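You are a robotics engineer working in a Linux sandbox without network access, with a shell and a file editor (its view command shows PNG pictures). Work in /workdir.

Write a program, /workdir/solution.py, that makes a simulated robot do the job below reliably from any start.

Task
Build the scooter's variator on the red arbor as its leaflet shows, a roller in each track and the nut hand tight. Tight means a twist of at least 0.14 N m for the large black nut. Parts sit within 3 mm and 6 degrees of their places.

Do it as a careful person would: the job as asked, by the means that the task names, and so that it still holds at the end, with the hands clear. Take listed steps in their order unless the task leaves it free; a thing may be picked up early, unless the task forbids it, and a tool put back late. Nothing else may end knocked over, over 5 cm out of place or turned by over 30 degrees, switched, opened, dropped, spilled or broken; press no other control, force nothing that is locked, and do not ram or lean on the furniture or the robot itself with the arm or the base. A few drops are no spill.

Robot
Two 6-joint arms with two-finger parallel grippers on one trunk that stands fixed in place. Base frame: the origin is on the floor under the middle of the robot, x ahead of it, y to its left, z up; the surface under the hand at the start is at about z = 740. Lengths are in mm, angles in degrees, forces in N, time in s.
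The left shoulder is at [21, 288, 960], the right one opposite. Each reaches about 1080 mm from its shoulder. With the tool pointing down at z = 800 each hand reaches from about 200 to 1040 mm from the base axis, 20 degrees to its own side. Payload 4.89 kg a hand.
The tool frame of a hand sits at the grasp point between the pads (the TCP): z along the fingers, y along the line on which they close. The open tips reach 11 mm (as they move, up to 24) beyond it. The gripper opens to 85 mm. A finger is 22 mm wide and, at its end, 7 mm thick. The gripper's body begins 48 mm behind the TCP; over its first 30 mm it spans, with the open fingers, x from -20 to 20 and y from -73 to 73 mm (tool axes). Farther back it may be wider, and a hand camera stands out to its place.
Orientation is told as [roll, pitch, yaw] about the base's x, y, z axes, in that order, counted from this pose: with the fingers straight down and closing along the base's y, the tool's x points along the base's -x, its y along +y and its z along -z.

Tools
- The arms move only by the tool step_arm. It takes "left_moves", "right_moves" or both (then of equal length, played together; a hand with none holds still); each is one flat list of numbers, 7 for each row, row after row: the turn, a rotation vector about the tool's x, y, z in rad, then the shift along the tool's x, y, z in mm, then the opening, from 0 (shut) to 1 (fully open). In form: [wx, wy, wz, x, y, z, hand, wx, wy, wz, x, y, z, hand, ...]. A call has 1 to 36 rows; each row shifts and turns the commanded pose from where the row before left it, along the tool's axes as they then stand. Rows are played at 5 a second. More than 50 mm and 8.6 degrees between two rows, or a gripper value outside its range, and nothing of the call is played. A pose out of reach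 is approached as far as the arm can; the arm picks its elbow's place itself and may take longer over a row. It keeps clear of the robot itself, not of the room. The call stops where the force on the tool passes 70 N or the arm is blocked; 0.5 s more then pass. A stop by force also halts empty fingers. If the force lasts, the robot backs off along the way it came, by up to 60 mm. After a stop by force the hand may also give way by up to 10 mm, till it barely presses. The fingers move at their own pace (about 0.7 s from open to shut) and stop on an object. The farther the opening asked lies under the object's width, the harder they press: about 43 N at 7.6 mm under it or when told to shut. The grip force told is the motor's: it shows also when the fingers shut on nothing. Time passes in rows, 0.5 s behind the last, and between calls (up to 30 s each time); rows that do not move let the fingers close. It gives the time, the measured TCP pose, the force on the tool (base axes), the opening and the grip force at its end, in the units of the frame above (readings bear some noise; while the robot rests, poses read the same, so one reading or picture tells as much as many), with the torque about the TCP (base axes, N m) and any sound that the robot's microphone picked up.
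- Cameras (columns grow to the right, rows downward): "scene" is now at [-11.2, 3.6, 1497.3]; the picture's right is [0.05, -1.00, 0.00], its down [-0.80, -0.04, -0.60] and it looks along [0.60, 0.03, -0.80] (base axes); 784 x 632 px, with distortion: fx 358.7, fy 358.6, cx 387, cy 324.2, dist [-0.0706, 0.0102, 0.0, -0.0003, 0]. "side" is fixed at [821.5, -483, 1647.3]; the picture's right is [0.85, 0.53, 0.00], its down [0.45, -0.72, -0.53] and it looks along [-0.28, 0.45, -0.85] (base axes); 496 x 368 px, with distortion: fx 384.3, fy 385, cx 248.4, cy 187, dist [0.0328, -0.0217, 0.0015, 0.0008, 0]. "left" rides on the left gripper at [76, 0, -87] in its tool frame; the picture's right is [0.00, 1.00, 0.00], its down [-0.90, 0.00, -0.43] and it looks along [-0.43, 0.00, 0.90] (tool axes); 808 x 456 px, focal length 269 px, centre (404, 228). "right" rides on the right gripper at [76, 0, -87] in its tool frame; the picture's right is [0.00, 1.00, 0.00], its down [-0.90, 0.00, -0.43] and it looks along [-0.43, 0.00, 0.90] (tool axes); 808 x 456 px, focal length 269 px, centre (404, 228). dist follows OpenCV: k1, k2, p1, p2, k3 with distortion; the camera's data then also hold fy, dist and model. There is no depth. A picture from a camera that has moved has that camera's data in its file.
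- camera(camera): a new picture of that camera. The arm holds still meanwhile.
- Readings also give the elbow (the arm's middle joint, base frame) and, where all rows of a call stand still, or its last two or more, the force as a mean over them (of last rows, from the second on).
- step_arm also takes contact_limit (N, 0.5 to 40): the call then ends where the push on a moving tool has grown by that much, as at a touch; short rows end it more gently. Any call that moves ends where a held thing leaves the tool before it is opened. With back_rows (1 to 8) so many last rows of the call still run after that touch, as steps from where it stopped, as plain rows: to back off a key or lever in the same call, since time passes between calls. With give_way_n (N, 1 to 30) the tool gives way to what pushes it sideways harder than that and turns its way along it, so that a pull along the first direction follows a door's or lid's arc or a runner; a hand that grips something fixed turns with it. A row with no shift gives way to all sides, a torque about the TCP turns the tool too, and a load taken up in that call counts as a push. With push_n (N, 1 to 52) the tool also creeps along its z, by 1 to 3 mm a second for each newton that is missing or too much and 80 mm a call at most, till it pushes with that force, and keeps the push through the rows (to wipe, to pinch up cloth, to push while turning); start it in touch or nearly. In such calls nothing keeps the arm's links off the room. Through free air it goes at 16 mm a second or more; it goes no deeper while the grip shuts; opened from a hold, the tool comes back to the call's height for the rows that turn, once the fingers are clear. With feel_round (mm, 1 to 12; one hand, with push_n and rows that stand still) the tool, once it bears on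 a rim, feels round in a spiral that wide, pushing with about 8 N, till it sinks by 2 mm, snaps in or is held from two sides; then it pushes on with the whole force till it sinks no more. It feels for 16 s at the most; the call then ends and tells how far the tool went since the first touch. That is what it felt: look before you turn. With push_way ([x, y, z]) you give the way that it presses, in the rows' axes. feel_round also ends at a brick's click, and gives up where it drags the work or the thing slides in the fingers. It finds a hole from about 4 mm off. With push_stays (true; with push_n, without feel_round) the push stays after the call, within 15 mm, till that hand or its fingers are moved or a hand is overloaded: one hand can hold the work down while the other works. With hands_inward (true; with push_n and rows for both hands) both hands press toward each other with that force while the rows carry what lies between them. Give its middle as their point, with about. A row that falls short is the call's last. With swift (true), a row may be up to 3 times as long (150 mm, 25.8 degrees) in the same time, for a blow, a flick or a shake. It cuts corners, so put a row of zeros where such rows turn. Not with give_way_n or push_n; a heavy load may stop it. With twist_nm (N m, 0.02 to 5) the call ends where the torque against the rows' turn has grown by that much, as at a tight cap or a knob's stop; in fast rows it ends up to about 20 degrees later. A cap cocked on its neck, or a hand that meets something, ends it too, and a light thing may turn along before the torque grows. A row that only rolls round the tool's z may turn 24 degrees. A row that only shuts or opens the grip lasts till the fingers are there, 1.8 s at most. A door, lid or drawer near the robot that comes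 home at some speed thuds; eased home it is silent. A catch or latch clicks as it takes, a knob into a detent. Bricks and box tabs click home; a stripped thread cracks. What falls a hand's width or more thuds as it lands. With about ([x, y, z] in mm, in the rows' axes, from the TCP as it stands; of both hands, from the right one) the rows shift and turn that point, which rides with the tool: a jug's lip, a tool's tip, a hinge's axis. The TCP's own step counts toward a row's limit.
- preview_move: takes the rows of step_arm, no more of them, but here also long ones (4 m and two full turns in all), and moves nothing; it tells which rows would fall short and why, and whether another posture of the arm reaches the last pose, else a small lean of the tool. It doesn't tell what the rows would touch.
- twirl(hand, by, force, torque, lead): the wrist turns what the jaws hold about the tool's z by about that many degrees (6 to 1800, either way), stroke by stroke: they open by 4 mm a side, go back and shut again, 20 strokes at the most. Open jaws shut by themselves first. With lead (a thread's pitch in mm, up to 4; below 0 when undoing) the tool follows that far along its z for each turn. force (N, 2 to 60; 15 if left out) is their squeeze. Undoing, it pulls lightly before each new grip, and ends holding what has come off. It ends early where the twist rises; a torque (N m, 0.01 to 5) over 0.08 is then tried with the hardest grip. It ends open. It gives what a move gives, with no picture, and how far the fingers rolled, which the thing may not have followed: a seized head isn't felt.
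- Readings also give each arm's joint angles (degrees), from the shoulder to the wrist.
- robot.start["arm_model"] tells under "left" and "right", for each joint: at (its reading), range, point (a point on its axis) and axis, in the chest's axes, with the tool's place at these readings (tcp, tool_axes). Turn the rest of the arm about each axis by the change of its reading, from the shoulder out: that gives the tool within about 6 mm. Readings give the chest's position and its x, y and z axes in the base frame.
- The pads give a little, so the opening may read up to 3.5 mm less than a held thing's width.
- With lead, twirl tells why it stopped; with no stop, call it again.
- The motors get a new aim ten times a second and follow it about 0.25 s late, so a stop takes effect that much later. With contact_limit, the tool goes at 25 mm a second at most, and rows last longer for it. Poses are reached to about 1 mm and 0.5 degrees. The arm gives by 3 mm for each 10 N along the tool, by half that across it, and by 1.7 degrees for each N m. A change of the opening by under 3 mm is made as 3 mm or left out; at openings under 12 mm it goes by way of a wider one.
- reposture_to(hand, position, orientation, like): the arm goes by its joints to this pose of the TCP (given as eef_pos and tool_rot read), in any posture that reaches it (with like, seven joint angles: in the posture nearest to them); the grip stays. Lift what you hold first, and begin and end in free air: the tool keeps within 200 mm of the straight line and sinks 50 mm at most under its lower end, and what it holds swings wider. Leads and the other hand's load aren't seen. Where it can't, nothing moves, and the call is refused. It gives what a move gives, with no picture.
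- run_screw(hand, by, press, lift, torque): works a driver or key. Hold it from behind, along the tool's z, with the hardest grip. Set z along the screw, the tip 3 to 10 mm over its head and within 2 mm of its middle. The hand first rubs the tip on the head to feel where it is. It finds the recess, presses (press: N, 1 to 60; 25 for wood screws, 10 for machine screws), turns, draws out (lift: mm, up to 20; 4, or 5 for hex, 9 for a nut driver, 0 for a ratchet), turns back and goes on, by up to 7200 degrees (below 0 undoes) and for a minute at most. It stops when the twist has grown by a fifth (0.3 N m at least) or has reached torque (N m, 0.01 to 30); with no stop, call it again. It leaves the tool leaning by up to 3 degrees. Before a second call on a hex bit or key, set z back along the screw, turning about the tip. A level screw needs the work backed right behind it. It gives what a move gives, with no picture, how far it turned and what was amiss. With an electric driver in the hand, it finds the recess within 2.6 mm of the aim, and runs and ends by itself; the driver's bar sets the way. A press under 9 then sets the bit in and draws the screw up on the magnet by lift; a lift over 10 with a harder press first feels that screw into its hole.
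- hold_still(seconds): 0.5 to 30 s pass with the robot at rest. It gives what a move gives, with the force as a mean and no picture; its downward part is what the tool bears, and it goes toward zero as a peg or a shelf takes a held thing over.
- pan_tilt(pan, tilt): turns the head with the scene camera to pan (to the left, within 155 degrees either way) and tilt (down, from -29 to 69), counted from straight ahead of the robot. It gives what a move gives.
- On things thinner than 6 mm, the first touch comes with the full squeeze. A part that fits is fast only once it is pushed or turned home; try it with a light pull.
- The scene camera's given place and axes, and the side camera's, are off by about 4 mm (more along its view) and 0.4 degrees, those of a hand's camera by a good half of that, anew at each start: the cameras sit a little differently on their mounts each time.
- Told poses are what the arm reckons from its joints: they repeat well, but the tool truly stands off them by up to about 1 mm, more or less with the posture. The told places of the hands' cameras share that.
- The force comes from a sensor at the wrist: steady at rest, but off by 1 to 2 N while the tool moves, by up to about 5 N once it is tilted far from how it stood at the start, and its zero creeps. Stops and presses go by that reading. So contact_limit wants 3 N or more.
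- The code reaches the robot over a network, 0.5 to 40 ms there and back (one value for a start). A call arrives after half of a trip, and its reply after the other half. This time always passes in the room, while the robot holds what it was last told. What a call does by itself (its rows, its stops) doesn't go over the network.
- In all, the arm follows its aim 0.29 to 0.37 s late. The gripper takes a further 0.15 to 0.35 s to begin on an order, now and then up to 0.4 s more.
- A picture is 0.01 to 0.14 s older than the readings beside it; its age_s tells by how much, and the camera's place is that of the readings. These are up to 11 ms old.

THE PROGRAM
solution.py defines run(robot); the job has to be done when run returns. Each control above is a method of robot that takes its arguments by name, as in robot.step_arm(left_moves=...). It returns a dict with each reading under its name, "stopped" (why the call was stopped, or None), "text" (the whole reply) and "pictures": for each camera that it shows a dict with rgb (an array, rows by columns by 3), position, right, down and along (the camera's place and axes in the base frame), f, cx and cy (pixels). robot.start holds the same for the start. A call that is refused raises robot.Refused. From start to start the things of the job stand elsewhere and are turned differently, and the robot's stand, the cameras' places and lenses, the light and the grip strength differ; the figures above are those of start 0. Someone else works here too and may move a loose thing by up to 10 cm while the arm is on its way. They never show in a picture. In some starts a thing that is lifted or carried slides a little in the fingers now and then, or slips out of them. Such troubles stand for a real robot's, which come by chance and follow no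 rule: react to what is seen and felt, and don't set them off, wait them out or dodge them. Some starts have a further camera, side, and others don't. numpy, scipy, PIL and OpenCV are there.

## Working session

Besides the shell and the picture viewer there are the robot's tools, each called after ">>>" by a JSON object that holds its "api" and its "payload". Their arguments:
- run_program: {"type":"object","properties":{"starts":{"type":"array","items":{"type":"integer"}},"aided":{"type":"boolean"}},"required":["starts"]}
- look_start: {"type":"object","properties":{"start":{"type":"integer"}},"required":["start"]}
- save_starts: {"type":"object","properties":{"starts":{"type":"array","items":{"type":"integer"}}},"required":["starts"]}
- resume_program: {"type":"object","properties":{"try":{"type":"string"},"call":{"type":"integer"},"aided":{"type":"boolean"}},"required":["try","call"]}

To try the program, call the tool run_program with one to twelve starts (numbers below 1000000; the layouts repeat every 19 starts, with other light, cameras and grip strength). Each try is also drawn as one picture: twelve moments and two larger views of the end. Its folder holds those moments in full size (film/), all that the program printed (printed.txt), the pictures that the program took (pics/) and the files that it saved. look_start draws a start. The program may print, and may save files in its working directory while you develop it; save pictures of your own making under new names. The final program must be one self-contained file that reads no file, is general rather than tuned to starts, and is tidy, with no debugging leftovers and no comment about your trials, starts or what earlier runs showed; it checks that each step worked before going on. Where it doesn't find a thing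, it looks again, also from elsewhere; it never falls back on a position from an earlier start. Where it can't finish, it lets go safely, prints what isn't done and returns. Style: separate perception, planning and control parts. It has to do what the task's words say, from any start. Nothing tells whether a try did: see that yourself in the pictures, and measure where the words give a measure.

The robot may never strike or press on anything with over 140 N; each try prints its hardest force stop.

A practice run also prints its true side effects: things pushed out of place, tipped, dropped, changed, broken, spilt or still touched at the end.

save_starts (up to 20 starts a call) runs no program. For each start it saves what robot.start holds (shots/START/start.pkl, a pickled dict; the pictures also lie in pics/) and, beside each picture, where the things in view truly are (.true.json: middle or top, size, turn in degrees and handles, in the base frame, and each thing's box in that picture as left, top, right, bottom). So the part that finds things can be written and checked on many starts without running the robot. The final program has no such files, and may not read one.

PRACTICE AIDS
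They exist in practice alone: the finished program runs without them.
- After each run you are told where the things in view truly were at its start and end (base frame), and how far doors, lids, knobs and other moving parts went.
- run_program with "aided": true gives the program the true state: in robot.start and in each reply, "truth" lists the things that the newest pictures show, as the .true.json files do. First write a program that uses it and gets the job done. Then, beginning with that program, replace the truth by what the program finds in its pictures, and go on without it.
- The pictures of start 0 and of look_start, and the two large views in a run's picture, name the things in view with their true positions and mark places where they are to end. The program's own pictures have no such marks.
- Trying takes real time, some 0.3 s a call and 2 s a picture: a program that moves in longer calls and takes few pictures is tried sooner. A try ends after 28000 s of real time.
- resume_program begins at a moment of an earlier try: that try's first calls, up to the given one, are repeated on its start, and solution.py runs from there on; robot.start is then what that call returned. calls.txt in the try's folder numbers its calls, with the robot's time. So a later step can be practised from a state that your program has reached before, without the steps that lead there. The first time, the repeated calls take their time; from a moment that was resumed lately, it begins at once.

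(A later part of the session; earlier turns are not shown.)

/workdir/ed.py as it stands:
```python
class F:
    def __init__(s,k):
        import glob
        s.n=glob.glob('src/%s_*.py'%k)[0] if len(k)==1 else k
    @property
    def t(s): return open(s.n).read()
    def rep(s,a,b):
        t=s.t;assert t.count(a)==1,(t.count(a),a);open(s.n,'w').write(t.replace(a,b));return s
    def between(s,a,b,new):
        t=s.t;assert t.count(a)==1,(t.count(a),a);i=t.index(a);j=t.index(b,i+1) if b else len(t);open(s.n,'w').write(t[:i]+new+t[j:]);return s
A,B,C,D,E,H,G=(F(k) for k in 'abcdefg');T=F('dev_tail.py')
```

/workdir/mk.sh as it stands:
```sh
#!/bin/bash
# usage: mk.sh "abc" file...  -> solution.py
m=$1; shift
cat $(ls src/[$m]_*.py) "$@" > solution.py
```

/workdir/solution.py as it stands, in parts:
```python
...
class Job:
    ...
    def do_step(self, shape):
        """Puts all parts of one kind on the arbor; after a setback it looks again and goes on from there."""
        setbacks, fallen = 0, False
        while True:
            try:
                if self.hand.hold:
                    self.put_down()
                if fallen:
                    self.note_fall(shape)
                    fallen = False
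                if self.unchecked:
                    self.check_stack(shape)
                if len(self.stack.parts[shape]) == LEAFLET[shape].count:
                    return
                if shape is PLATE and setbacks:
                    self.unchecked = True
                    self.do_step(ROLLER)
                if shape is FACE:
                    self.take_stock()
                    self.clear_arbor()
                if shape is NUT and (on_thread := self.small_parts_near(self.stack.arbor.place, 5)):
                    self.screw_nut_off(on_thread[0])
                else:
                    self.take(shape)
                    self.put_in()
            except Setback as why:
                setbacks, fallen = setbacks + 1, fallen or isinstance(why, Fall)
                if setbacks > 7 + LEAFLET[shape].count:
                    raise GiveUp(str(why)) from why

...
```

>>> {"api": "run_program", "payload": {"starts": [200,201,202,203,204,205,206,207,208,209]}}

```text
start 200: the program ran to its end; ended at 1755 s after 918 calls; force stops 0; side effects: none; picture: runs/045_start200/film.png
truly, at the start (base frame, mm): vaned pulley face middle [737.0, 57.0, 757.0], turned 114.0 degrees; ribbed roller cup middle [469.0, 366.0, 760.0], turned 67.0 degrees; notched ramp plate middle [399.0, 107.0, 746.0], turned 23.0 degrees; starter gear middle [810.0, 319.0, 745.0], turned 135.0 degrees; wide copper shim middle [753.0, -130.0, 760.0], turned -87.0 degrees; steel drive sleeve middle [902.0, -204.0, 755.0], turned 61.0 degrees; gold washer middle [759.0, -233.0, 760.0], turned -87.0 degrees; blue roller weight middle [576.0, -146.0, 759.0], turned 3.0 degrees; blue roller weight middle [580.0, -216.0, 759.0], turned 3.0 degrees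; blue roller weight middle [584.0, -285.0, 759.0], turned 3.0 degrees; blue roller weight middle [626.0, -143.0, 759.0], turned 3.0 degrees; blue roller weight middle [630.0, -213.0, 759.0], turned 3.0 degrees; blue roller weight middle [634.0, -282.0, 759.0], turned 3.0 degrees; cream slide piece middle [837.0, -211.0, 749.0], turned 177.0 degrees; cream slide piece middle [411.0, -25.0, 749.0], turned -133.0 degrees; cream slide piece middle [726.0, -282.0, 759.0], turned 169.0 degrees
truly, at the end (base frame, mm): vaned pulley face middle [616.0, 22.0, 793.0], turned 136.0 degrees; ribbed roller cup middle [616.0, 22.0, 831.0], turned 34.0 degrees; notched ramp plate middle [616.0, 22.0, 847.0], turned 34.0 degrees; starter gear middle [617.0, 22.0, 858.0], turned 113.0 degrees; wide copper shim middle [616.0, 22.0, 810.0], turned -78.0 degrees; steel drive sleeve middle [617.0, 22.0, 826.0], turned 132.0 degrees; gold washer middle [617.0, 21.0, 864.0], turned -45.0 degrees; blue roller weight middle [642.0, 9.0, 831.0], turned -26.0 degrees; blue roller weight middle [618.0, -7.0, 831.0], turned -86.0 degrees; blue roller weight middle [615.0, 51.0, 831.0], turned 94.0 degrees; blue roller weight middle [593.0, 5.0, 831.0], turned -146.0 degrees; blue roller weight middle [640.0, 38.0, 831.0], turned 34.0 degrees; blue roller weight middle [590.0, 34.0, 831.0], turned 154.0 degrees; cream slide piece middle [641.0, -14.0, 846.0], turned -55.0 degrees; cream slide piece middle [573.0, 19.0, 846.0], turned -176.0 degrees; cream slide piece middle [635.0, 60.0, 846.0], turned 64.0 degrees
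The variator is built and its nut is hand tight.

start 201: the program ran to its end; ended at 1439 s after 835 calls; force stops 0; side effects: none; picture: runs/045_start201/film.png
truly, at the start (base frame, mm): vaned pulley face middle [587.0, 147.0, 757.0], turned 143.0 degrees; ribbed roller cup middle [659.0, 353.0, 760.0], turned 150.0 degrees; notched ramp plate middle [737.0, 206.0, 746.0], turned -88.0 degrees; starter gear middle [810.0, 370.0, 745.0], turned 69.0 degrees; wide copper shim middle [757.0, -174.0, 760.0], turned -78.0 degrees; steel drive sleeve middle [795.0, -73.0, 755.0], turned 139.0 degrees; gold washer middle [778.0, -275.0, 760.0], turned -78.0 degrees; blue roller weight middle [584.0, -214.0, 759.0], turned 12.0 degrees; blue roller weight middle [598.0, -283.0, 759.0], turned 12.0 degrees; blue roller weight middle [612.0, -352.0, 759.0], turned 12.0 degrees; blue roller weight middle [633.0, -204.0, 759.0], turned 12.0 degrees; blue roller weight middle [647.0, -273.0, 759.0], turned 12.0 degrees; blue roller weight middle [661.0, -342.0, 759.0], turned 12.0 degrees; cream slide piece middle [621.0, -67.0, 759.0], turned -18.0 degrees; cream slide piece middle [749.0, 95.0, 749.0], turned 83.0 degrees; cream slide piece middle [550.0, -117.0, 749.0], turned 144.0 degrees
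truly, at the end (base frame, mm): vaned pulley face middle [665.0, -19.0, 793.0], turned 134.0 degrees; ribbed roller cup middle [666.0, -19.0, 831.0], turned 156.0 degrees; notched ramp plate middle [666.0, -19.0, 847.0], turned -85.0 degrees; starter gear middle [665.0, -18.0, 858.0], turned 43.0 degrees; wide copper shim middle [665.0, -19.0, 810.0], turned -46.0 degrees; steel drive sleeve middle [665.0, -19.0, 826.0], turned 133.0 degrees; gold washer middle [664.0, -19.0, 864.0], turned -42.0 degrees; blue roller weight middle [642.0, -35.0, 831.0], turned -144.0 degrees; blue roller weight middle [639.0, -8.0, 831.0], turned 156.0 degrees; blue roller weight middle [668.0, -48.0, 831.0], turned -84.0 degrees; blue roller weight middle [689.0, -1.0, 831.0], turned 36.0 degrees; blue roller weight middle [692.0, -31.0, 831.0], turned -24.0 degrees; blue roller weight middle [663.0, 10.0, 831.0], turned 96.0 degrees; cream slide piece middle [691.0, -54.0, 846.0], turned -54.0 degrees; cream slide piece middle [623.0, -23.0, 845.0], turned -174.0 degrees; cream slide piece middle [684.0, 20.0, 846.0], turned 66.0 degrees
The variator is built and its nut is hand tight.

start 202: the program ran to its end; ended at 1334 s after 746 calls; force stops 0; side effects: none; picture: runs/045_start202/film.png
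truly, at the start (base frame, mm): vaned pulley face middle [501.0, 128.0, 757.0], turned 132.0 degrees; ribbed roller cup middle [635.0, 450.0, 760.0], turned 96.0 degrees; notched ramp plate middle [782.0, 237.0, 746.0], turned 20.0 degrees; starter gear middle [651.0, 237.0, 745.0], turned 13.0 degrees; wide copper shim middle [774.0, -69.0, 760.0], turned -92.0 degrees; steel drive sleeve middle [801.0, 132.0, 755.0], turned 50.0 degrees; gold washer middle [770.0, -172.0, 760.0], turned -92.0 degrees; blue roller weight middle [596.0, -68.0, 759.0], turned -2.0 degrees; blue roller weight middle [594.0, -138.0, 759.0], turned -2.0 degrees; blue roller weight middle [591.0, -208.0, 759.0], turned -2.0 degrees; blue roller weight middle [646.0, -70.0, 759.0], turned -2.0 degrees; blue roller weight middle [644.0, -140.0, 759.0], turned -2.0 degrees; blue roller weight middle [641.0, -210.0, 759.0], turned -2.0 degrees; cream slide piece middle [893.0, -202.0, 749.0], turned 16.0 degrees; cream slide piece middle [482.0, -199.0, 749.0], turned 107.0 degrees; cream slide piece middle [791.0, 72.0, 749.0], turned 89.0 degrees
truly, at the end (base frame, mm): vaned pulley face middle [683.0, 91.0, 793.0], turned 143.0 degrees; ribbed roller cup middle [683.0, 91.0, 831.0], turned 26.0 degrees; notched ramp plate middle [683.0, 91.0, 847.0], turned 26.0 degrees; starter gear middle [683.0, 91.0, 858.0], turned 5.0 degrees; wide copper shim middle [683.0, 91.0, 810.0], turned -82.0 degrees; steel drive sleeve middle [683.0, 91.0, 826.0], turned 53.0 degrees; gold washer middle [683.0, 91.0, 864.0], turned -86.0 degrees; blue roller weight middle [658.0, 107.0, 831.0], turned 146.0 degrees; blue roller weight middle [680.0, 62.0, 831.0], turned -93.0 degrees; blue roller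 weight middle [685.0, 120.0, 831.0], turned 86.0 degrees; blue roller weight middle [707.0, 75.0, 831.0], turned -34.0 degrees; blue roller weight middle [656.0, 79.0, 831.0], turned -154.0 degrees; blue roller weight middle [709.0, 104.0, 831.0], turned 26.0 degrees; cream slide piece middle [707.0, 127.0, 846.0], turned 56.0 degrees; cream slide piece middle [641.0, 94.0, 846.0], turned 176.0 degrees; cream slide piece middle [702.0, 52.0, 846.0], turned -64.0 degrees
The variator is built and its nut is hand tight.

start 203: the program ran to its end; ended at 1494 s after 816 calls; force stops 0; side effects: none; picture: runs/045_start203/film.png
truly, at the start (base frame, mm): vaned pulley face middle [571.0, 137.0, 757.0], turned -179.0 degrees; ribbed roller cup middle [549.0, 324.0, 760.0], turned -120.0 degrees; notched ramp plate middle [753.0, -2.0, 746.0], turned -173.0 degrees; starter gear middle [712.0, 212.0, 745.0], turned -75.0 degrees; wide copper shim middle [764.0, -189.0, 760.0], turned -86.0 degrees; steel drive sleeve middle [533.0, -93.0, 751.0], turned -86.0 degrees; gold washer middle [771.0, -292.0, 760.0], turned -86.0 degrees; blue roller weight middle [587.0, -206.0, 759.0], turned 4.0 degrees; blue roller weight middle [592.0, -276.0, 759.0], turned 4.0 degrees; blue roller weight middle [597.0, -346.0, 759.0], turned 4.0 degrees; blue roller weight middle [637.0, -203.0, 759.0], turned 4.0 degrees; blue roller weight middle [642.0, -272.0, 759.0], turned 4.0 degrees; blue roller weight middle [647.0, -342.0, 759.0], turned 4.0 degrees; cream slide piece middle [603.0, -230.0, 759.0], turned 4.0 degrees; cream slide piece middle [864.0, -313.0, 749.0], turned 111.0 degrees; cream slide piece middle [529.0, -380.0, 749.0], turned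 156.0 degrees
truly, at the end (base frame, mm): vaned pulley face middle [626.0, -38.0, 793.0], turned 177.0 degrees; ribbed roller cup middle [628.0, -38.0, 831.0], turned 161.0 degrees; notched ramp plate middle [627.0, -38.0, 847.0], turned 160.0 degrees; starter gear middle [627.0, -38.0, 858.0], turned -99.0 degrees; wide copper shim middle [627.0, -38.0, 810.0], turned -88.0 degrees; steel drive sleeve middle [627.0, -38.0, 826.0], turned -89.0 degrees; gold washer middle [626.0, -37.0, 864.0], turned -45.0 degrees; blue roller weight middle [605.0, -57.0, 831.0], turned -139.0 degrees; blue roller weight middle [600.0, -29.0, 831.0], turned 161.0 degrees; blue roller weight middle [633.0, -67.0, 831.0], turned -79.0 degrees; blue roller weight middle [649.0, -19.0, 831.0], turned 41.0 degrees; blue roller weight middle [655.0, -48.0, 831.0], turned -19.0 degrees; blue roller weight middle [622.0, -10.0, 831.0], turned 101.0 degrees; cream slide piece middle [585.0, -46.0, 846.0], turned -169.0 degrees; cream slide piece middle [641.0, 3.0, 846.0], turned 70.0 degrees; cream slide piece middle [655.0, -70.0, 846.0], turned -49.0 degrees
The variator is built and its nut is hand tight.

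start 204: the program ran to its end; ended at 1574 s after 811 calls; force stops 0; side effects: none; picture: runs/045_start204/film.png
truly, at the start (base frame, mm): vaned pulley face middle [490.0, 132.0, 757.0], turned 77.0 degrees; ribbed roller cup middle [830.0, 436.0, 760.0], turned 16.0 degrees; notched ramp plate middle [742.0, 261.0, 746.0], turned -100.0 degrees; starter gear middle [604.0, 253.0, 745.0], turned 111.0 degrees; wide copper shim middle [797.0, -33.0, 760.0], turned -83.0 degrees; steel drive sleeve middle [560.0, -171.0, 755.0], turned 112.0 degrees; gold washer middle [809.0, -135.0, 760.0], turned -83.0 degrees; blue roller weight middle [621.0, -60.0, 759.0], turned 7.0 degrees; blue roller weight middle [630.0, -129.0, 759.0], turned 7.0 degrees; blue roller weight middle [638.0, -199.0, 759.0], turned 7.0 degrees; blue roller weight middle [671.0, -54.0, 759.0], turned 7.0 degrees; blue roller weight middle [679.0, -123.0, 759.0], turned 7.0 degrees; blue roller weight middle [688.0, -192.0, 759.0], turned 7.0 degrees; cream slide piece middle [709.0, 251.0, 750.0], turned -41.0 degrees; cream slide piece middle [746.0, 16.0, 749.0], turned 160.0 degrees; cream slide piece middle [913.0, -162.0, 749.0], turned -163.0 degrees
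truly, at the end (base frame, mm): vaned pulley face middle [652.0, 110.0, 793.0], turned 101.0 degrees; ribbed roller cup middle [653.0, 111.0, 831.0], turned 38.0 degrees; notched ramp plate middle [652.0, 110.0, 847.0], turned -82.0 degrees; starter gear middle [652.0, 110.0, 858.0], turned 105.0 degrees; wide copper shim middle [652.0, 111.0, 810.0], turned -80.0 degrees; steel drive sleeve middle [652.0, 111.0, 826.0], turned 132.0 degrees; gold washer middle [652.0, 111.0, 864.0], turned -76.0 degrees; blue roller weight middle [626.0, 121.0, 831.0], turned 158.0 degrees; blue roller weight middle [658.0, 82.0, 831.0], turned -82.0 degrees; blue roller weight middle [649.0, 140.0, 831.0], turned 98.0 degrees; blue roller weight middle [680.0, 99.0, 831.0], turned -22.0 degrees; blue roller weight middle [630.0, 94.0, 831.0], turned -142.0 degrees; blue roller weight middle [676.0, 128.0, 831.0], turned 38.0 degrees; cream slide piece middle [680.0, 76.0, 846.0], turned -51.0 degrees; cream slide piece middle [610.0, 104.0, 846.0], turned -172.0 degrees; cream slide piece middle [668.0, 150.0, 846.0], turned 68.0 degrees
The variator is built and its nut is hand tight.

start 205: the program ran to its end; ended at 1423 s after 765 calls; force stops 0; side effects: none; picture: runs/045_start205/film.png
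truly, at the start (base frame, mm): vaned pulley face middle [612.0, 269.0, 757.0], turned -108.0 degrees; ribbed roller cup middle [455.0, 387.0, 760.0], turned 101.0 degrees; notched ramp plate middle [772.0, 257.0, 746.0], turned -86.0 degrees; starter gear middle [643.0, 412.0, 745.0], turned -167.0 degrees; wide copper shim middle [758.0, -50.0, 760.0], turned -88.0 degrees; steel drive sleeve middle [742.0, 133.0, 755.0], turned 46.0 degrees; gold washer middle [762.0, -153.0, 760.0], turned -88.0 degrees; blue roller weight middle [581.0, -61.0, 759.0], turned 2.0 degrees; blue roller weight middle [583.0, -131.0, 759.0], turned 2.0 degrees; blue roller weight middle [585.0, -201.0, 759.0], turned 2.0 degrees; blue roller weight middle [631.0, -59.0, 759.0], turned 2.0 degrees; blue roller weight middle [633.0, -129.0, 759.0], turned 2.0 degrees; blue roller weight middle [635.0, -199.0, 759.0], turned 2.0 degrees; cream slide piece middle [658.0, 123.0, 759.0], turned -145.0 degrees; cream slide piece middle [496.0, -256.0, 749.0], turned -162.0 degrees; cream slide piece middle [932.0, -178.0, 749.0], turned -38.0 degrees
truly, at the end (base frame, mm): vaned pulley face middle [627.0, 85.0, 793.0], turned -134.0 degrees; ribbed roller cup middle [627.0, 85.0, 831.0], turned 32.0 degrees; notched ramp plate middle [627.0, 85.0, 847.0], turned -88.0 degrees; starter gear middle [627.0, 85.0, 858.0], turned 157.0 degrees; wide copper shim middle [627.0, 85.0, 810.0], turned -86.0 degrees; steel drive sleeve middle [627.0, 85.0, 826.0], turned 48.0 degrees; gold washer middle [627.0, 84.0, 864.0], turned 4.0 degrees; blue roller weight middle [602.0, 98.0, 831.0], turned 152.0 degrees; blue roller weight middle [628.0, 56.0, 831.0], turned -87.0 degrees; blue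 roller weight middle [626.0, 114.0, 831.0], turned 92.0 degrees; blue roller weight middle [653.0, 71.0, 831.0], turned -28.0 degrees; blue roller weight middle [603.0, 71.0, 831.0], turned -148.0 degrees; blue roller weight middle [652.0, 101.0, 831.0], turned 32.0 degrees; cream slide piece middle [651.0, 49.0, 846.0], turned -58.0 degrees; cream slide piece middle [584.0, 83.0, 846.0], turned -178.0 degrees; cream slide piece middle [647.0, 123.0, 846.0], turned 63.0 degrees
The variator is built and its nut is hand tight.

start 206: the program ran to its end; ended at 1324 s after 720 calls; force stops 0; side effects: none; picture: runs/045_start206/film.png
truly, at the start (base frame, mm): vaned pulley face middle [498.0, 125.0, 757.0], turned -108.0 degrees; ribbed roller cup middle [528.0, 353.0, 760.0], turned 42.0 degrees; notched ramp plate middle [669.0, 135.0, 746.0], turned 10.0 degrees; starter gear middle [731.0, 337.0, 745.0], turned -178.0 degrees; wide copper shim middle [733.0, -187.0, 760.0], turned -89.0 degrees; steel drive sleeve middle [746.0, -102.0, 755.0], turned 78.0 degrees; gold washer middle [734.0, -290.0, 760.0], turned -89.0 degrees; blue roller weight middle [555.0, -194.0, 759.0], turned 1.0 degrees; blue roller weight middle [556.0, -264.0, 759.0], turned 1.0 degrees; blue roller weight middle [557.0, -334.0, 759.0], turned 1.0 degrees; blue roller weight middle [605.0, -194.0, 759.0], turned 1.0 degrees; blue roller weight middle [606.0, -264.0, 759.0], turned 1.0 degrees; blue roller weight middle [607.0, -334.0, 759.0], turned 1.0 degrees; cream slide piece middle [433.0, -23.0, 749.0], turned 71.0 degrees; cream slide piece middle [759.0, 50.0, 749.0], turned 86.0 degrees; cream slide piece middle [733.0, -3.0, 749.0],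 turned 6.0 degrees
truly, at the end (base frame, mm): vaned pulley face middle [604.0, -29.0, 793.0], turned -97.0 degrees; ribbed roller cup middle [605.0, -28.0, 831.0], turned 29.0 degrees; notched ramp plate middle [604.0, -29.0, 847.0], turned 29.0 degrees; starter gear middle [604.0, -29.0, 858.0], turned 150.0 degrees; wide copper shim middle [604.0, -29.0, 810.0], turned -93.0 degrees; steel drive sleeve middle [604.0, -28.0, 826.0], turned 86.0 degrees; gold washer middle [603.0, -29.0, 864.0], turned -139.0 degrees; blue roller weight middle [579.0, -42.0, 831.0], turned -151.0 degrees; blue roller weight middle [580.0, -13.0, 831.0], turned 149.0 degrees; blue roller weight middle [603.0, -57.0, 831.0], turned -90.0 degrees; blue roller weight middle [630.0, -14.0, 831.0], turned 28.0 degrees; blue roller weight middle [630.0, -43.0, 831.0], turned -31.0 degrees; blue roller weight middle [606.0, 1.0, 831.0], turned 87.0 degrees; cream slide piece middle [561.0, -28.0, 846.0], turned 179.0 degrees; cream slide piece middle [625.0, -67.0, 846.0], turned -61.0 degrees; cream slide piece middle [626.0, 8.0, 846.0], turned 59.0 degrees
The variator is built and its nut is hand tight.

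start 207: the program ran to its end; ended at 1338 s after 744 calls; force stops 0; side effects: none; picture: runs/045_start207/film.png
truly, at the start (base frame, mm): vaned pulley face middle [437.0, -2.0, 757.0], turned 40.0 degrees; ribbed roller cup middle [582.0, 325.0, 760.0], turned -125.0 degrees; notched ramp plate middle [767.0, -36.0, 746.0], turned -93.0 degrees; starter gear middle [780.0, 291.0, 745.0], turned -127.0 degrees; wide copper shim middle [793.0, -159.0, 760.0], turned -85.0 degrees; steel drive sleeve middle [756.0, 180.0, 755.0], turned 62.0 degrees; gold washer middle [802.0, -262.0, 760.0], turned -85.0 degrees; blue roller weight middle [616.0, -180.0, 759.0], turned 5.0 degrees; blue roller weight middle [623.0, -249.0, 759.0], turned 5.0 degrees; blue roller weight middle [629.0, -319.0, 759.0], turned 5.0 degrees; blue roller weight middle [666.0, -175.0, 759.0], turned 5.0 degrees; blue roller weight middle [672.0, -245.0, 759.0], turned 5.0 degrees; blue roller weight middle [678.0, -315.0, 759.0], turned 5.0 degrees; cream slide piece middle [923.0, -301.0, 749.0], turned -121.0 degrees; cream slide piece middle [618.0, -6.0, 759.0], turned -124.0 degrees; cream slide piece middle [531.0, -293.0, 749.0], turned -166.0 degrees
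truly, at the end (base frame, mm): vaned pulley face middle [645.0, -19.0, 793.0], turned 46.0 degrees; ribbed roller cup middle [646.0, -20.0, 831.0], turned 153.0 degrees; notched ramp plate middle [646.0, -18.0, 847.0], turned -87.0 degrees; starter gear middle [645.0, -19.0, 858.0], turned -158.0 degrees; wide copper shim middle [645.0, -19.0, 810.0], turned -89.0 degrees; steel drive sleeve middle [646.0, -19.0, 826.0], turned 43.0 degrees; gold washer middle [645.0, -19.0, 864.0], turned -133.0 degrees; blue roller weight middle [621.0, -35.0, 831.0], turned -148.0 degrees; blue roller weight middle [620.0, -7.0, 831.0], turned 153.0 degrees; blue roller weight middle [644.0, 9.0, 831.0], turned 93.0 degrees; blue roller weight middle [670.0, -3.0, 831.0], turned 33.0 degrees; blue roller weight middle [672.0, -33.0, 831.0], turned -27.0 degrees; blue roller weight middle [648.0, -48.0, 831.0], turned -88.0 degrees; cream slide piece middle [666.0, 19.0, 846.0], turned 62.0 degrees; cream slide piece middle [602.0, -21.0, 846.0], turned -177.0 degrees; cream slide piece middle [668.0, -55.0, 846.0], turned -57.0 degrees
The variator is built and its nut is hand tight.

start 208: the program ran to its end; ended at 1298 s after 723 calls; force stops 0; side effects: none; picture: runs/045_start208/film.png
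truly, at the start (base frame, mm): vaned pulley face middle [663.0, 195.0, 757.0], turned 95.0 degrees; ribbed roller cup middle [605.0, 459.0, 760.0], turned -89.0 degrees; notched ramp plate middle [775.0, 422.0, 746.0], turned -2.0 degrees; starter gear middle [454.0, 268.0, 745.0], turned 17.0 degrees; wide copper shim middle [794.0, -83.0, 760.0], turned -85.0 degrees; steel drive sleeve middle [804.0, 1.0, 755.0], turned 51.0 degrees; gold washer middle [802.0, -186.0, 760.0], turned -85.0 degrees; blue roller weight middle [617.0, -102.0, 759.0], turned 5.0 degrees; blue roller weight middle [623.0, -172.0, 759.0], turned 5.0 degrees; blue roller weight middle [628.0, -242.0, 759.0], turned 5.0 degrees; blue roller weight middle [667.0, -98.0, 759.0], turned 5.0 degrees; blue roller weight middle [673.0, -168.0, 759.0], turned 5.0 degrees; blue roller weight middle [678.0, -238.0, 759.0], turned 5.0 degrees; cream slide piece middle [824.0, 77.0, 749.0], turned 14.0 degrees; cream slide piece middle [806.0, -145.0, 759.0], turned -62.0 degrees; cream slide piece middle [572.0, -253.0, 749.0], turned 104.0 degrees
truly, at the end (base frame, mm): vaned pulley face middle [662.0, 60.0, 793.0], turned 96.0 degrees; ribbed roller cup middle [663.0, 60.0, 831.0], turned -85.0 degrees; notched ramp plate middle [663.0, 60.0, 847.0], turned -86.0 degrees; starter gear middle [662.0, 60.0, 858.0], turned -1.0 degrees; wide copper shim middle [662.0, 60.0, 810.0], turned -84.0 degrees; steel drive sleeve middle [662.0, 60.0, 826.0], turned 51.0 degrees; gold washer middle [662.0, 60.0, 864.0], turned -89.0 degrees; blue roller weight middle [665.0, 31.0, 831.0], turned -85.0 degrees; blue roller weight middle [686.0, 77.0, 831.0], turned 35.0 degrees; blue roller weight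 middle [660.0, 89.0, 831.0], turned 95.0 degrees; blue roller weight middle [639.0, 44.0, 831.0], turned -145.0 degrees; blue roller weight middle [689.0, 47.0, 831.0], turned -25.0 degrees; blue roller weight middle [636.0, 72.0, 831.0], turned 155.0 degrees; cream slide piece middle [687.0, 25.0, 846.0], turned -55.0 degrees; cream slide piece middle [681.0, 99.0, 845.0], turned 65.0 degrees; cream slide piece middle [621.0, 56.0, 846.0], turned -176.0 degrees
The variator is built and its nut is hand tight.

start 209: the program ran to its end; ended at 1579 s after 859 calls; force stops 0; side effects: none; picture: runs/045_start209/film.png
truly, at the start (base frame, mm): vaned pulley face middle [429.0, 74.0, 757.0], turned -81.0 degrees; ribbed roller cup middle [426.0, 348.0, 760.0], turned 135.0 degrees; notched ramp plate middle [696.0, 192.0, 746.0], turned 163.0 degrees; starter gear middle [843.0, 303.0, 745.0], turned 98.0 degrees; wide copper shim middle [719.0, -186.0, 760.0], turned -94.0 degrees; steel drive sleeve middle [719.0, -80.0, 755.0], turned 23.0 degrees; gold washer middle [711.0, -289.0, 760.0], turned -94.0 degrees; blue roller weight middle [542.0, -177.0, 759.0], turned -4.0 degrees; blue roller weight middle [536.0, -247.0, 759.0], turned -4.0 degrees; blue roller weight middle [531.0, -317.0, 759.0], turned -4.0 degrees; blue roller weight middle [592.0, -181.0, 759.0], turned -4.0 degrees; blue roller weight middle [586.0, -251.0, 759.0], turned -4.0 degrees; blue roller weight middle [581.0, -321.0, 759.0], turned -4.0 degrees; cream slide piece middle [584.0, 117.0, 749.0], turned 85.0 degrees; cream slide piece middle [671.0, -226.0, 759.0], turned -50.0 degrees; cream slide piece middle [699.0, 6.0, 749.0], turned 27.0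 degrees
truly, at the end (base frame, mm): vaned pulley face middle [591.0, -8.0, 793.0], turned -98.0 degrees; ribbed roller cup middle [591.0, -9.0, 831.0], turned 154.0 degrees; notched ramp plate middle [591.0, -8.0, 847.0], turned 153.0 degrees; starter gear middle [591.0, -8.0, 858.0], turned 68.0 degrees; wide copper shim middle [591.0, -8.0, 810.0], turned -74.0 degrees; steel drive sleeve middle [591.0, -8.0, 826.0], turned 60.0 degrees; gold washer middle [591.0, -9.0, 864.0], turned -129.0 degrees; blue roller weight middle [615.0, 8.0, 831.0], turned 34.0 degrees; blue roller weight middle [593.0, -37.0, 831.0], turned -86.0 degrees; blue roller weight middle [589.0, 20.0, 831.0], turned 94.0 degrees; blue roller weight middle [567.0, -25.0, 831.0], turned -146.0 degrees; blue roller weight middle [617.0, -22.0, 831.0], turned -26.0 degrees; blue roller weight middle [566.0, 5.0, 831.0], turned 154.0 degrees; cream slide piece middle [548.0, -11.0, 846.0], turned -176.0 degrees; cream slide piece middle [615.0, -44.0, 846.0], turned -57.0 degrees; cream slide piece middle [610.0, 30.0, 846.0], turned 63.0 degrees
The variator is built and its nut is hand tight.
```

```bash
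cd /workdir; md5sum solution.py tmp/final_v1.py; ls runs/045_start200 runs/045_start200/film; head -5 runs/045_start200/calls.txt | cut -c1-250; grep -h twirl runs/045_start20*/calls.txt | cut -c1-330
```

```text
d6447848a69b9922f0c7bba1a45c6858  solution.py
d6447848a69b9922f0c7bba1a45c6858  tmp/final_v1.py
runs/045_start200:
calls.txt
film
film.png
pics
printed.txt
solution.py

runs/045_start200/film:
00_0s.png
01_58s.png
02_99s.png
03_162s.png
04_234s.png
05_407s.png
06_575s.png
07_843s.png
08_992s.png
09_1226s.png
10_1452s.png
11_1755s.png
1 1.5 s step_arm
2 3.3 s step_arm
3 5.5 s step_arm
4 6.3 s step_arm
5 6.3 s camera
907 1644.7 s twirl
908 1706.2 s twirl
909 1741.7 s twirl
824 1327.1 s twirl
825 1389.2 s twirl
826 1424.8 s twirl
735 1219.1 s twirl
736 1281.3 s twirl
737 1319.6 s twirl
805 1377.5 s twirl
806 1441.1 s twirl
807 1479.7 s twirl
800 1457.0 s twirl
801 1519.9 s twirl
802 1558.8 s twirl
754 1309.1 s twirl
755 1370.3 s twirl
756 1408.4 s twirl
709 1207.2 s twirl
710 1271.2 s twirl
711 1310.1 s twirl
733 1225.3 s twirl
734 1286.6 s twirl
735 1324.3 s twirl
712 1184.3 s twirl
713 1246.8 s twirl
714 1283.6 s twirl
848 1465.0 s twirl
849 1527.5 s twirl
850 1565.5 s twirl
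```

View /workdir/runs/045_start200/film.png

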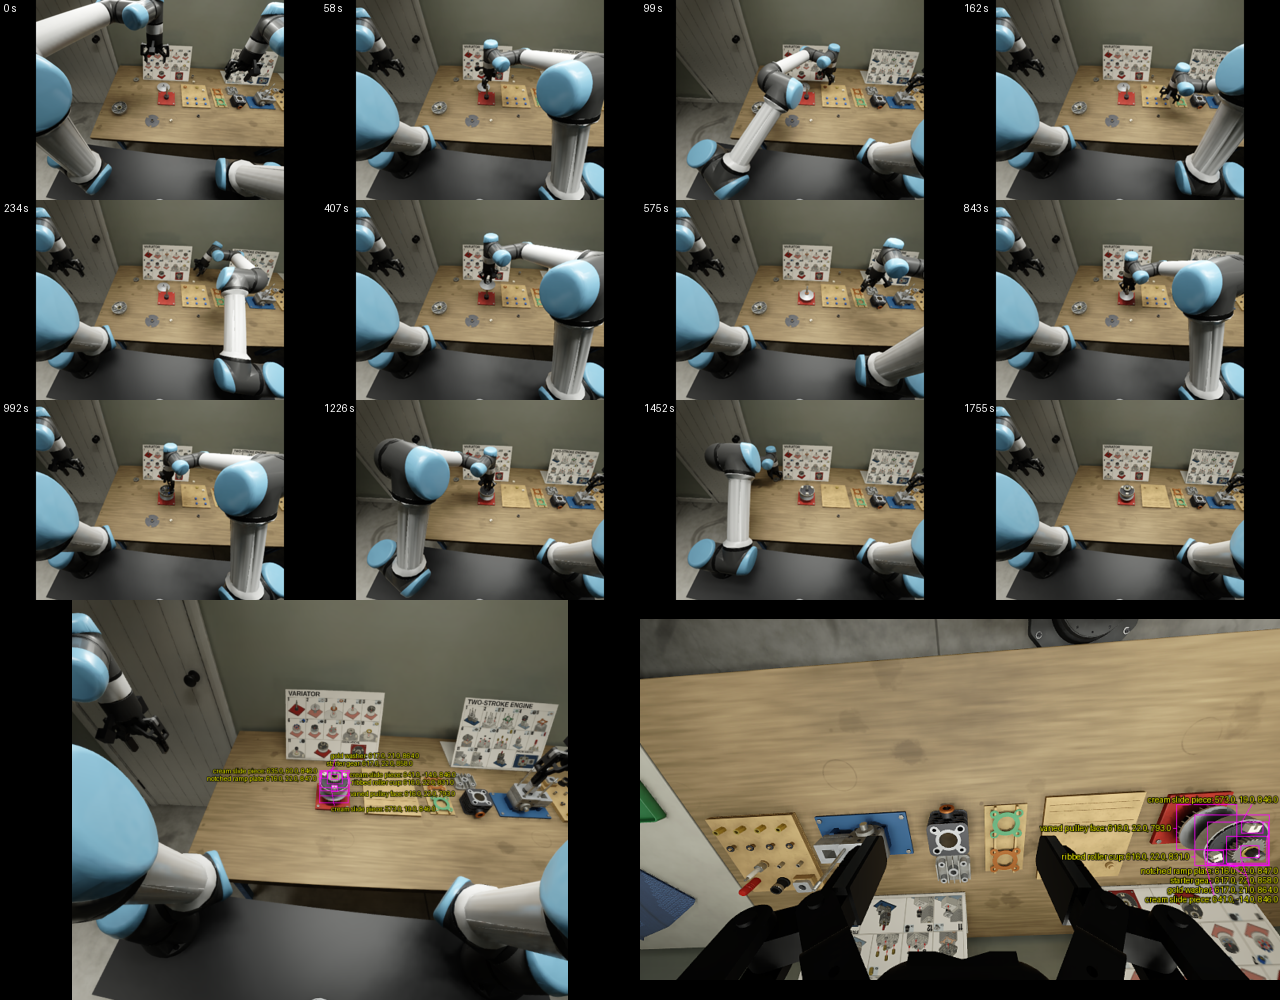

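```bash
cd /workdir && cat > t54.py <<'EOF'
import glob,cv2,sys,numpy as np
ims=[]
for d in sorted(glob.glob('runs/%s_*'%sys.argv[1])):
    f=max(glob.glob(d+'/pics/*.png'),key=lambda f:int(f.split('/')[-1].split('_')[0]))
    im=cv2.imread(f)[120:380,264:544][::-1,::-1]
    im=cv2.resize((255*(im/255)**.75).astype(np.uint8),None,fx=1.1,fy=1.1,interpolation=cv2.INTER_CUBIC)
    cv2.putText(im,d[-3:],(4,16),0,.6,(0,255,255),2);ims.append(im)
cv2.imwrite('tmp/a.png',np.vstack([np.hstack(ims[:5]),np.hstack(ims[5:])]))
EOF
python3 t54.py 045; cut -d' ' -f4- runs/045_start200/calls.txt | sort | uniq -c
```

```text
    206 camera
    709 step_arm
      3 twirl
```

View /workdir/tmp/a.png

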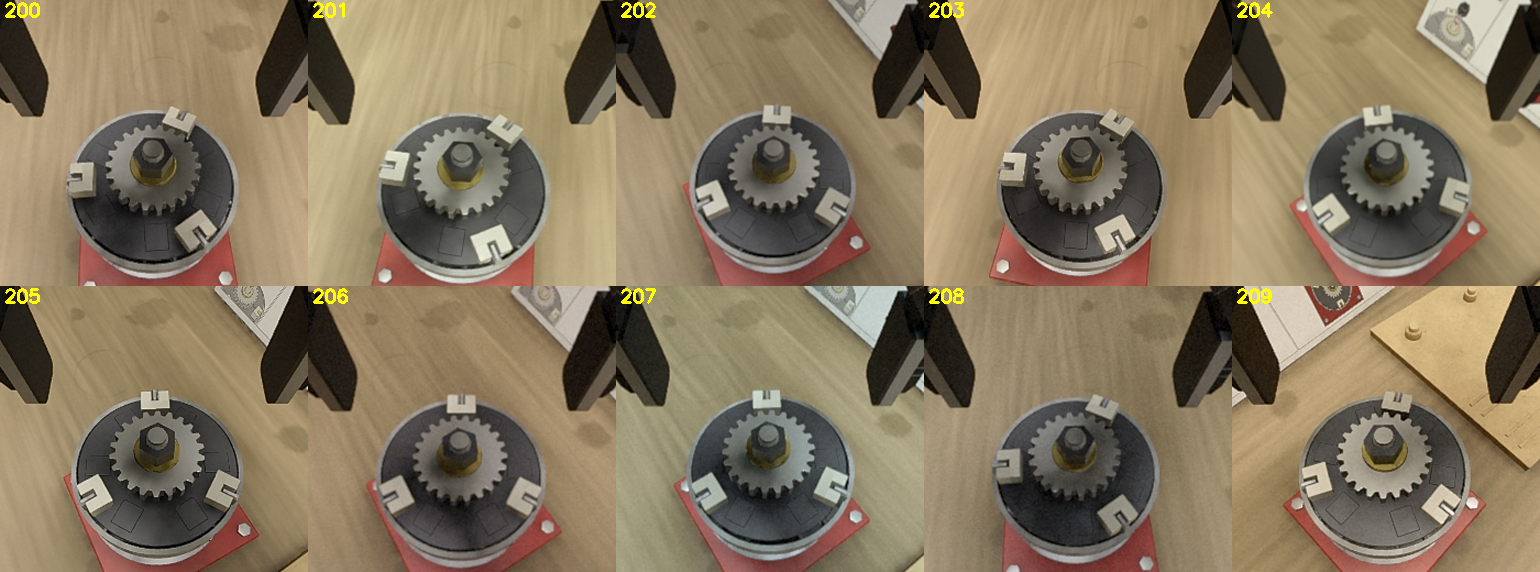

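```bash
cd /workdir && cat > tmp/e.py <<'EOF'
from ed import *
G.rep('''            except Setback as why:
                setbacks, fallen =''','''            except Setback as why:
                print(f"Setback with the {shape.name}: {why}")
                setbacks, fallen =''')
EOF
PYTHONPATH=. python3 tmp/e.py; ./mk.sh a-g; python3 -c "import solution"; diff solution.py tmp/final_v1.py; cp solution.py tmp/final_v2.py
```

```text
2364d2363
<                 print(f"Setback with the {shape.name}: {why}")
```

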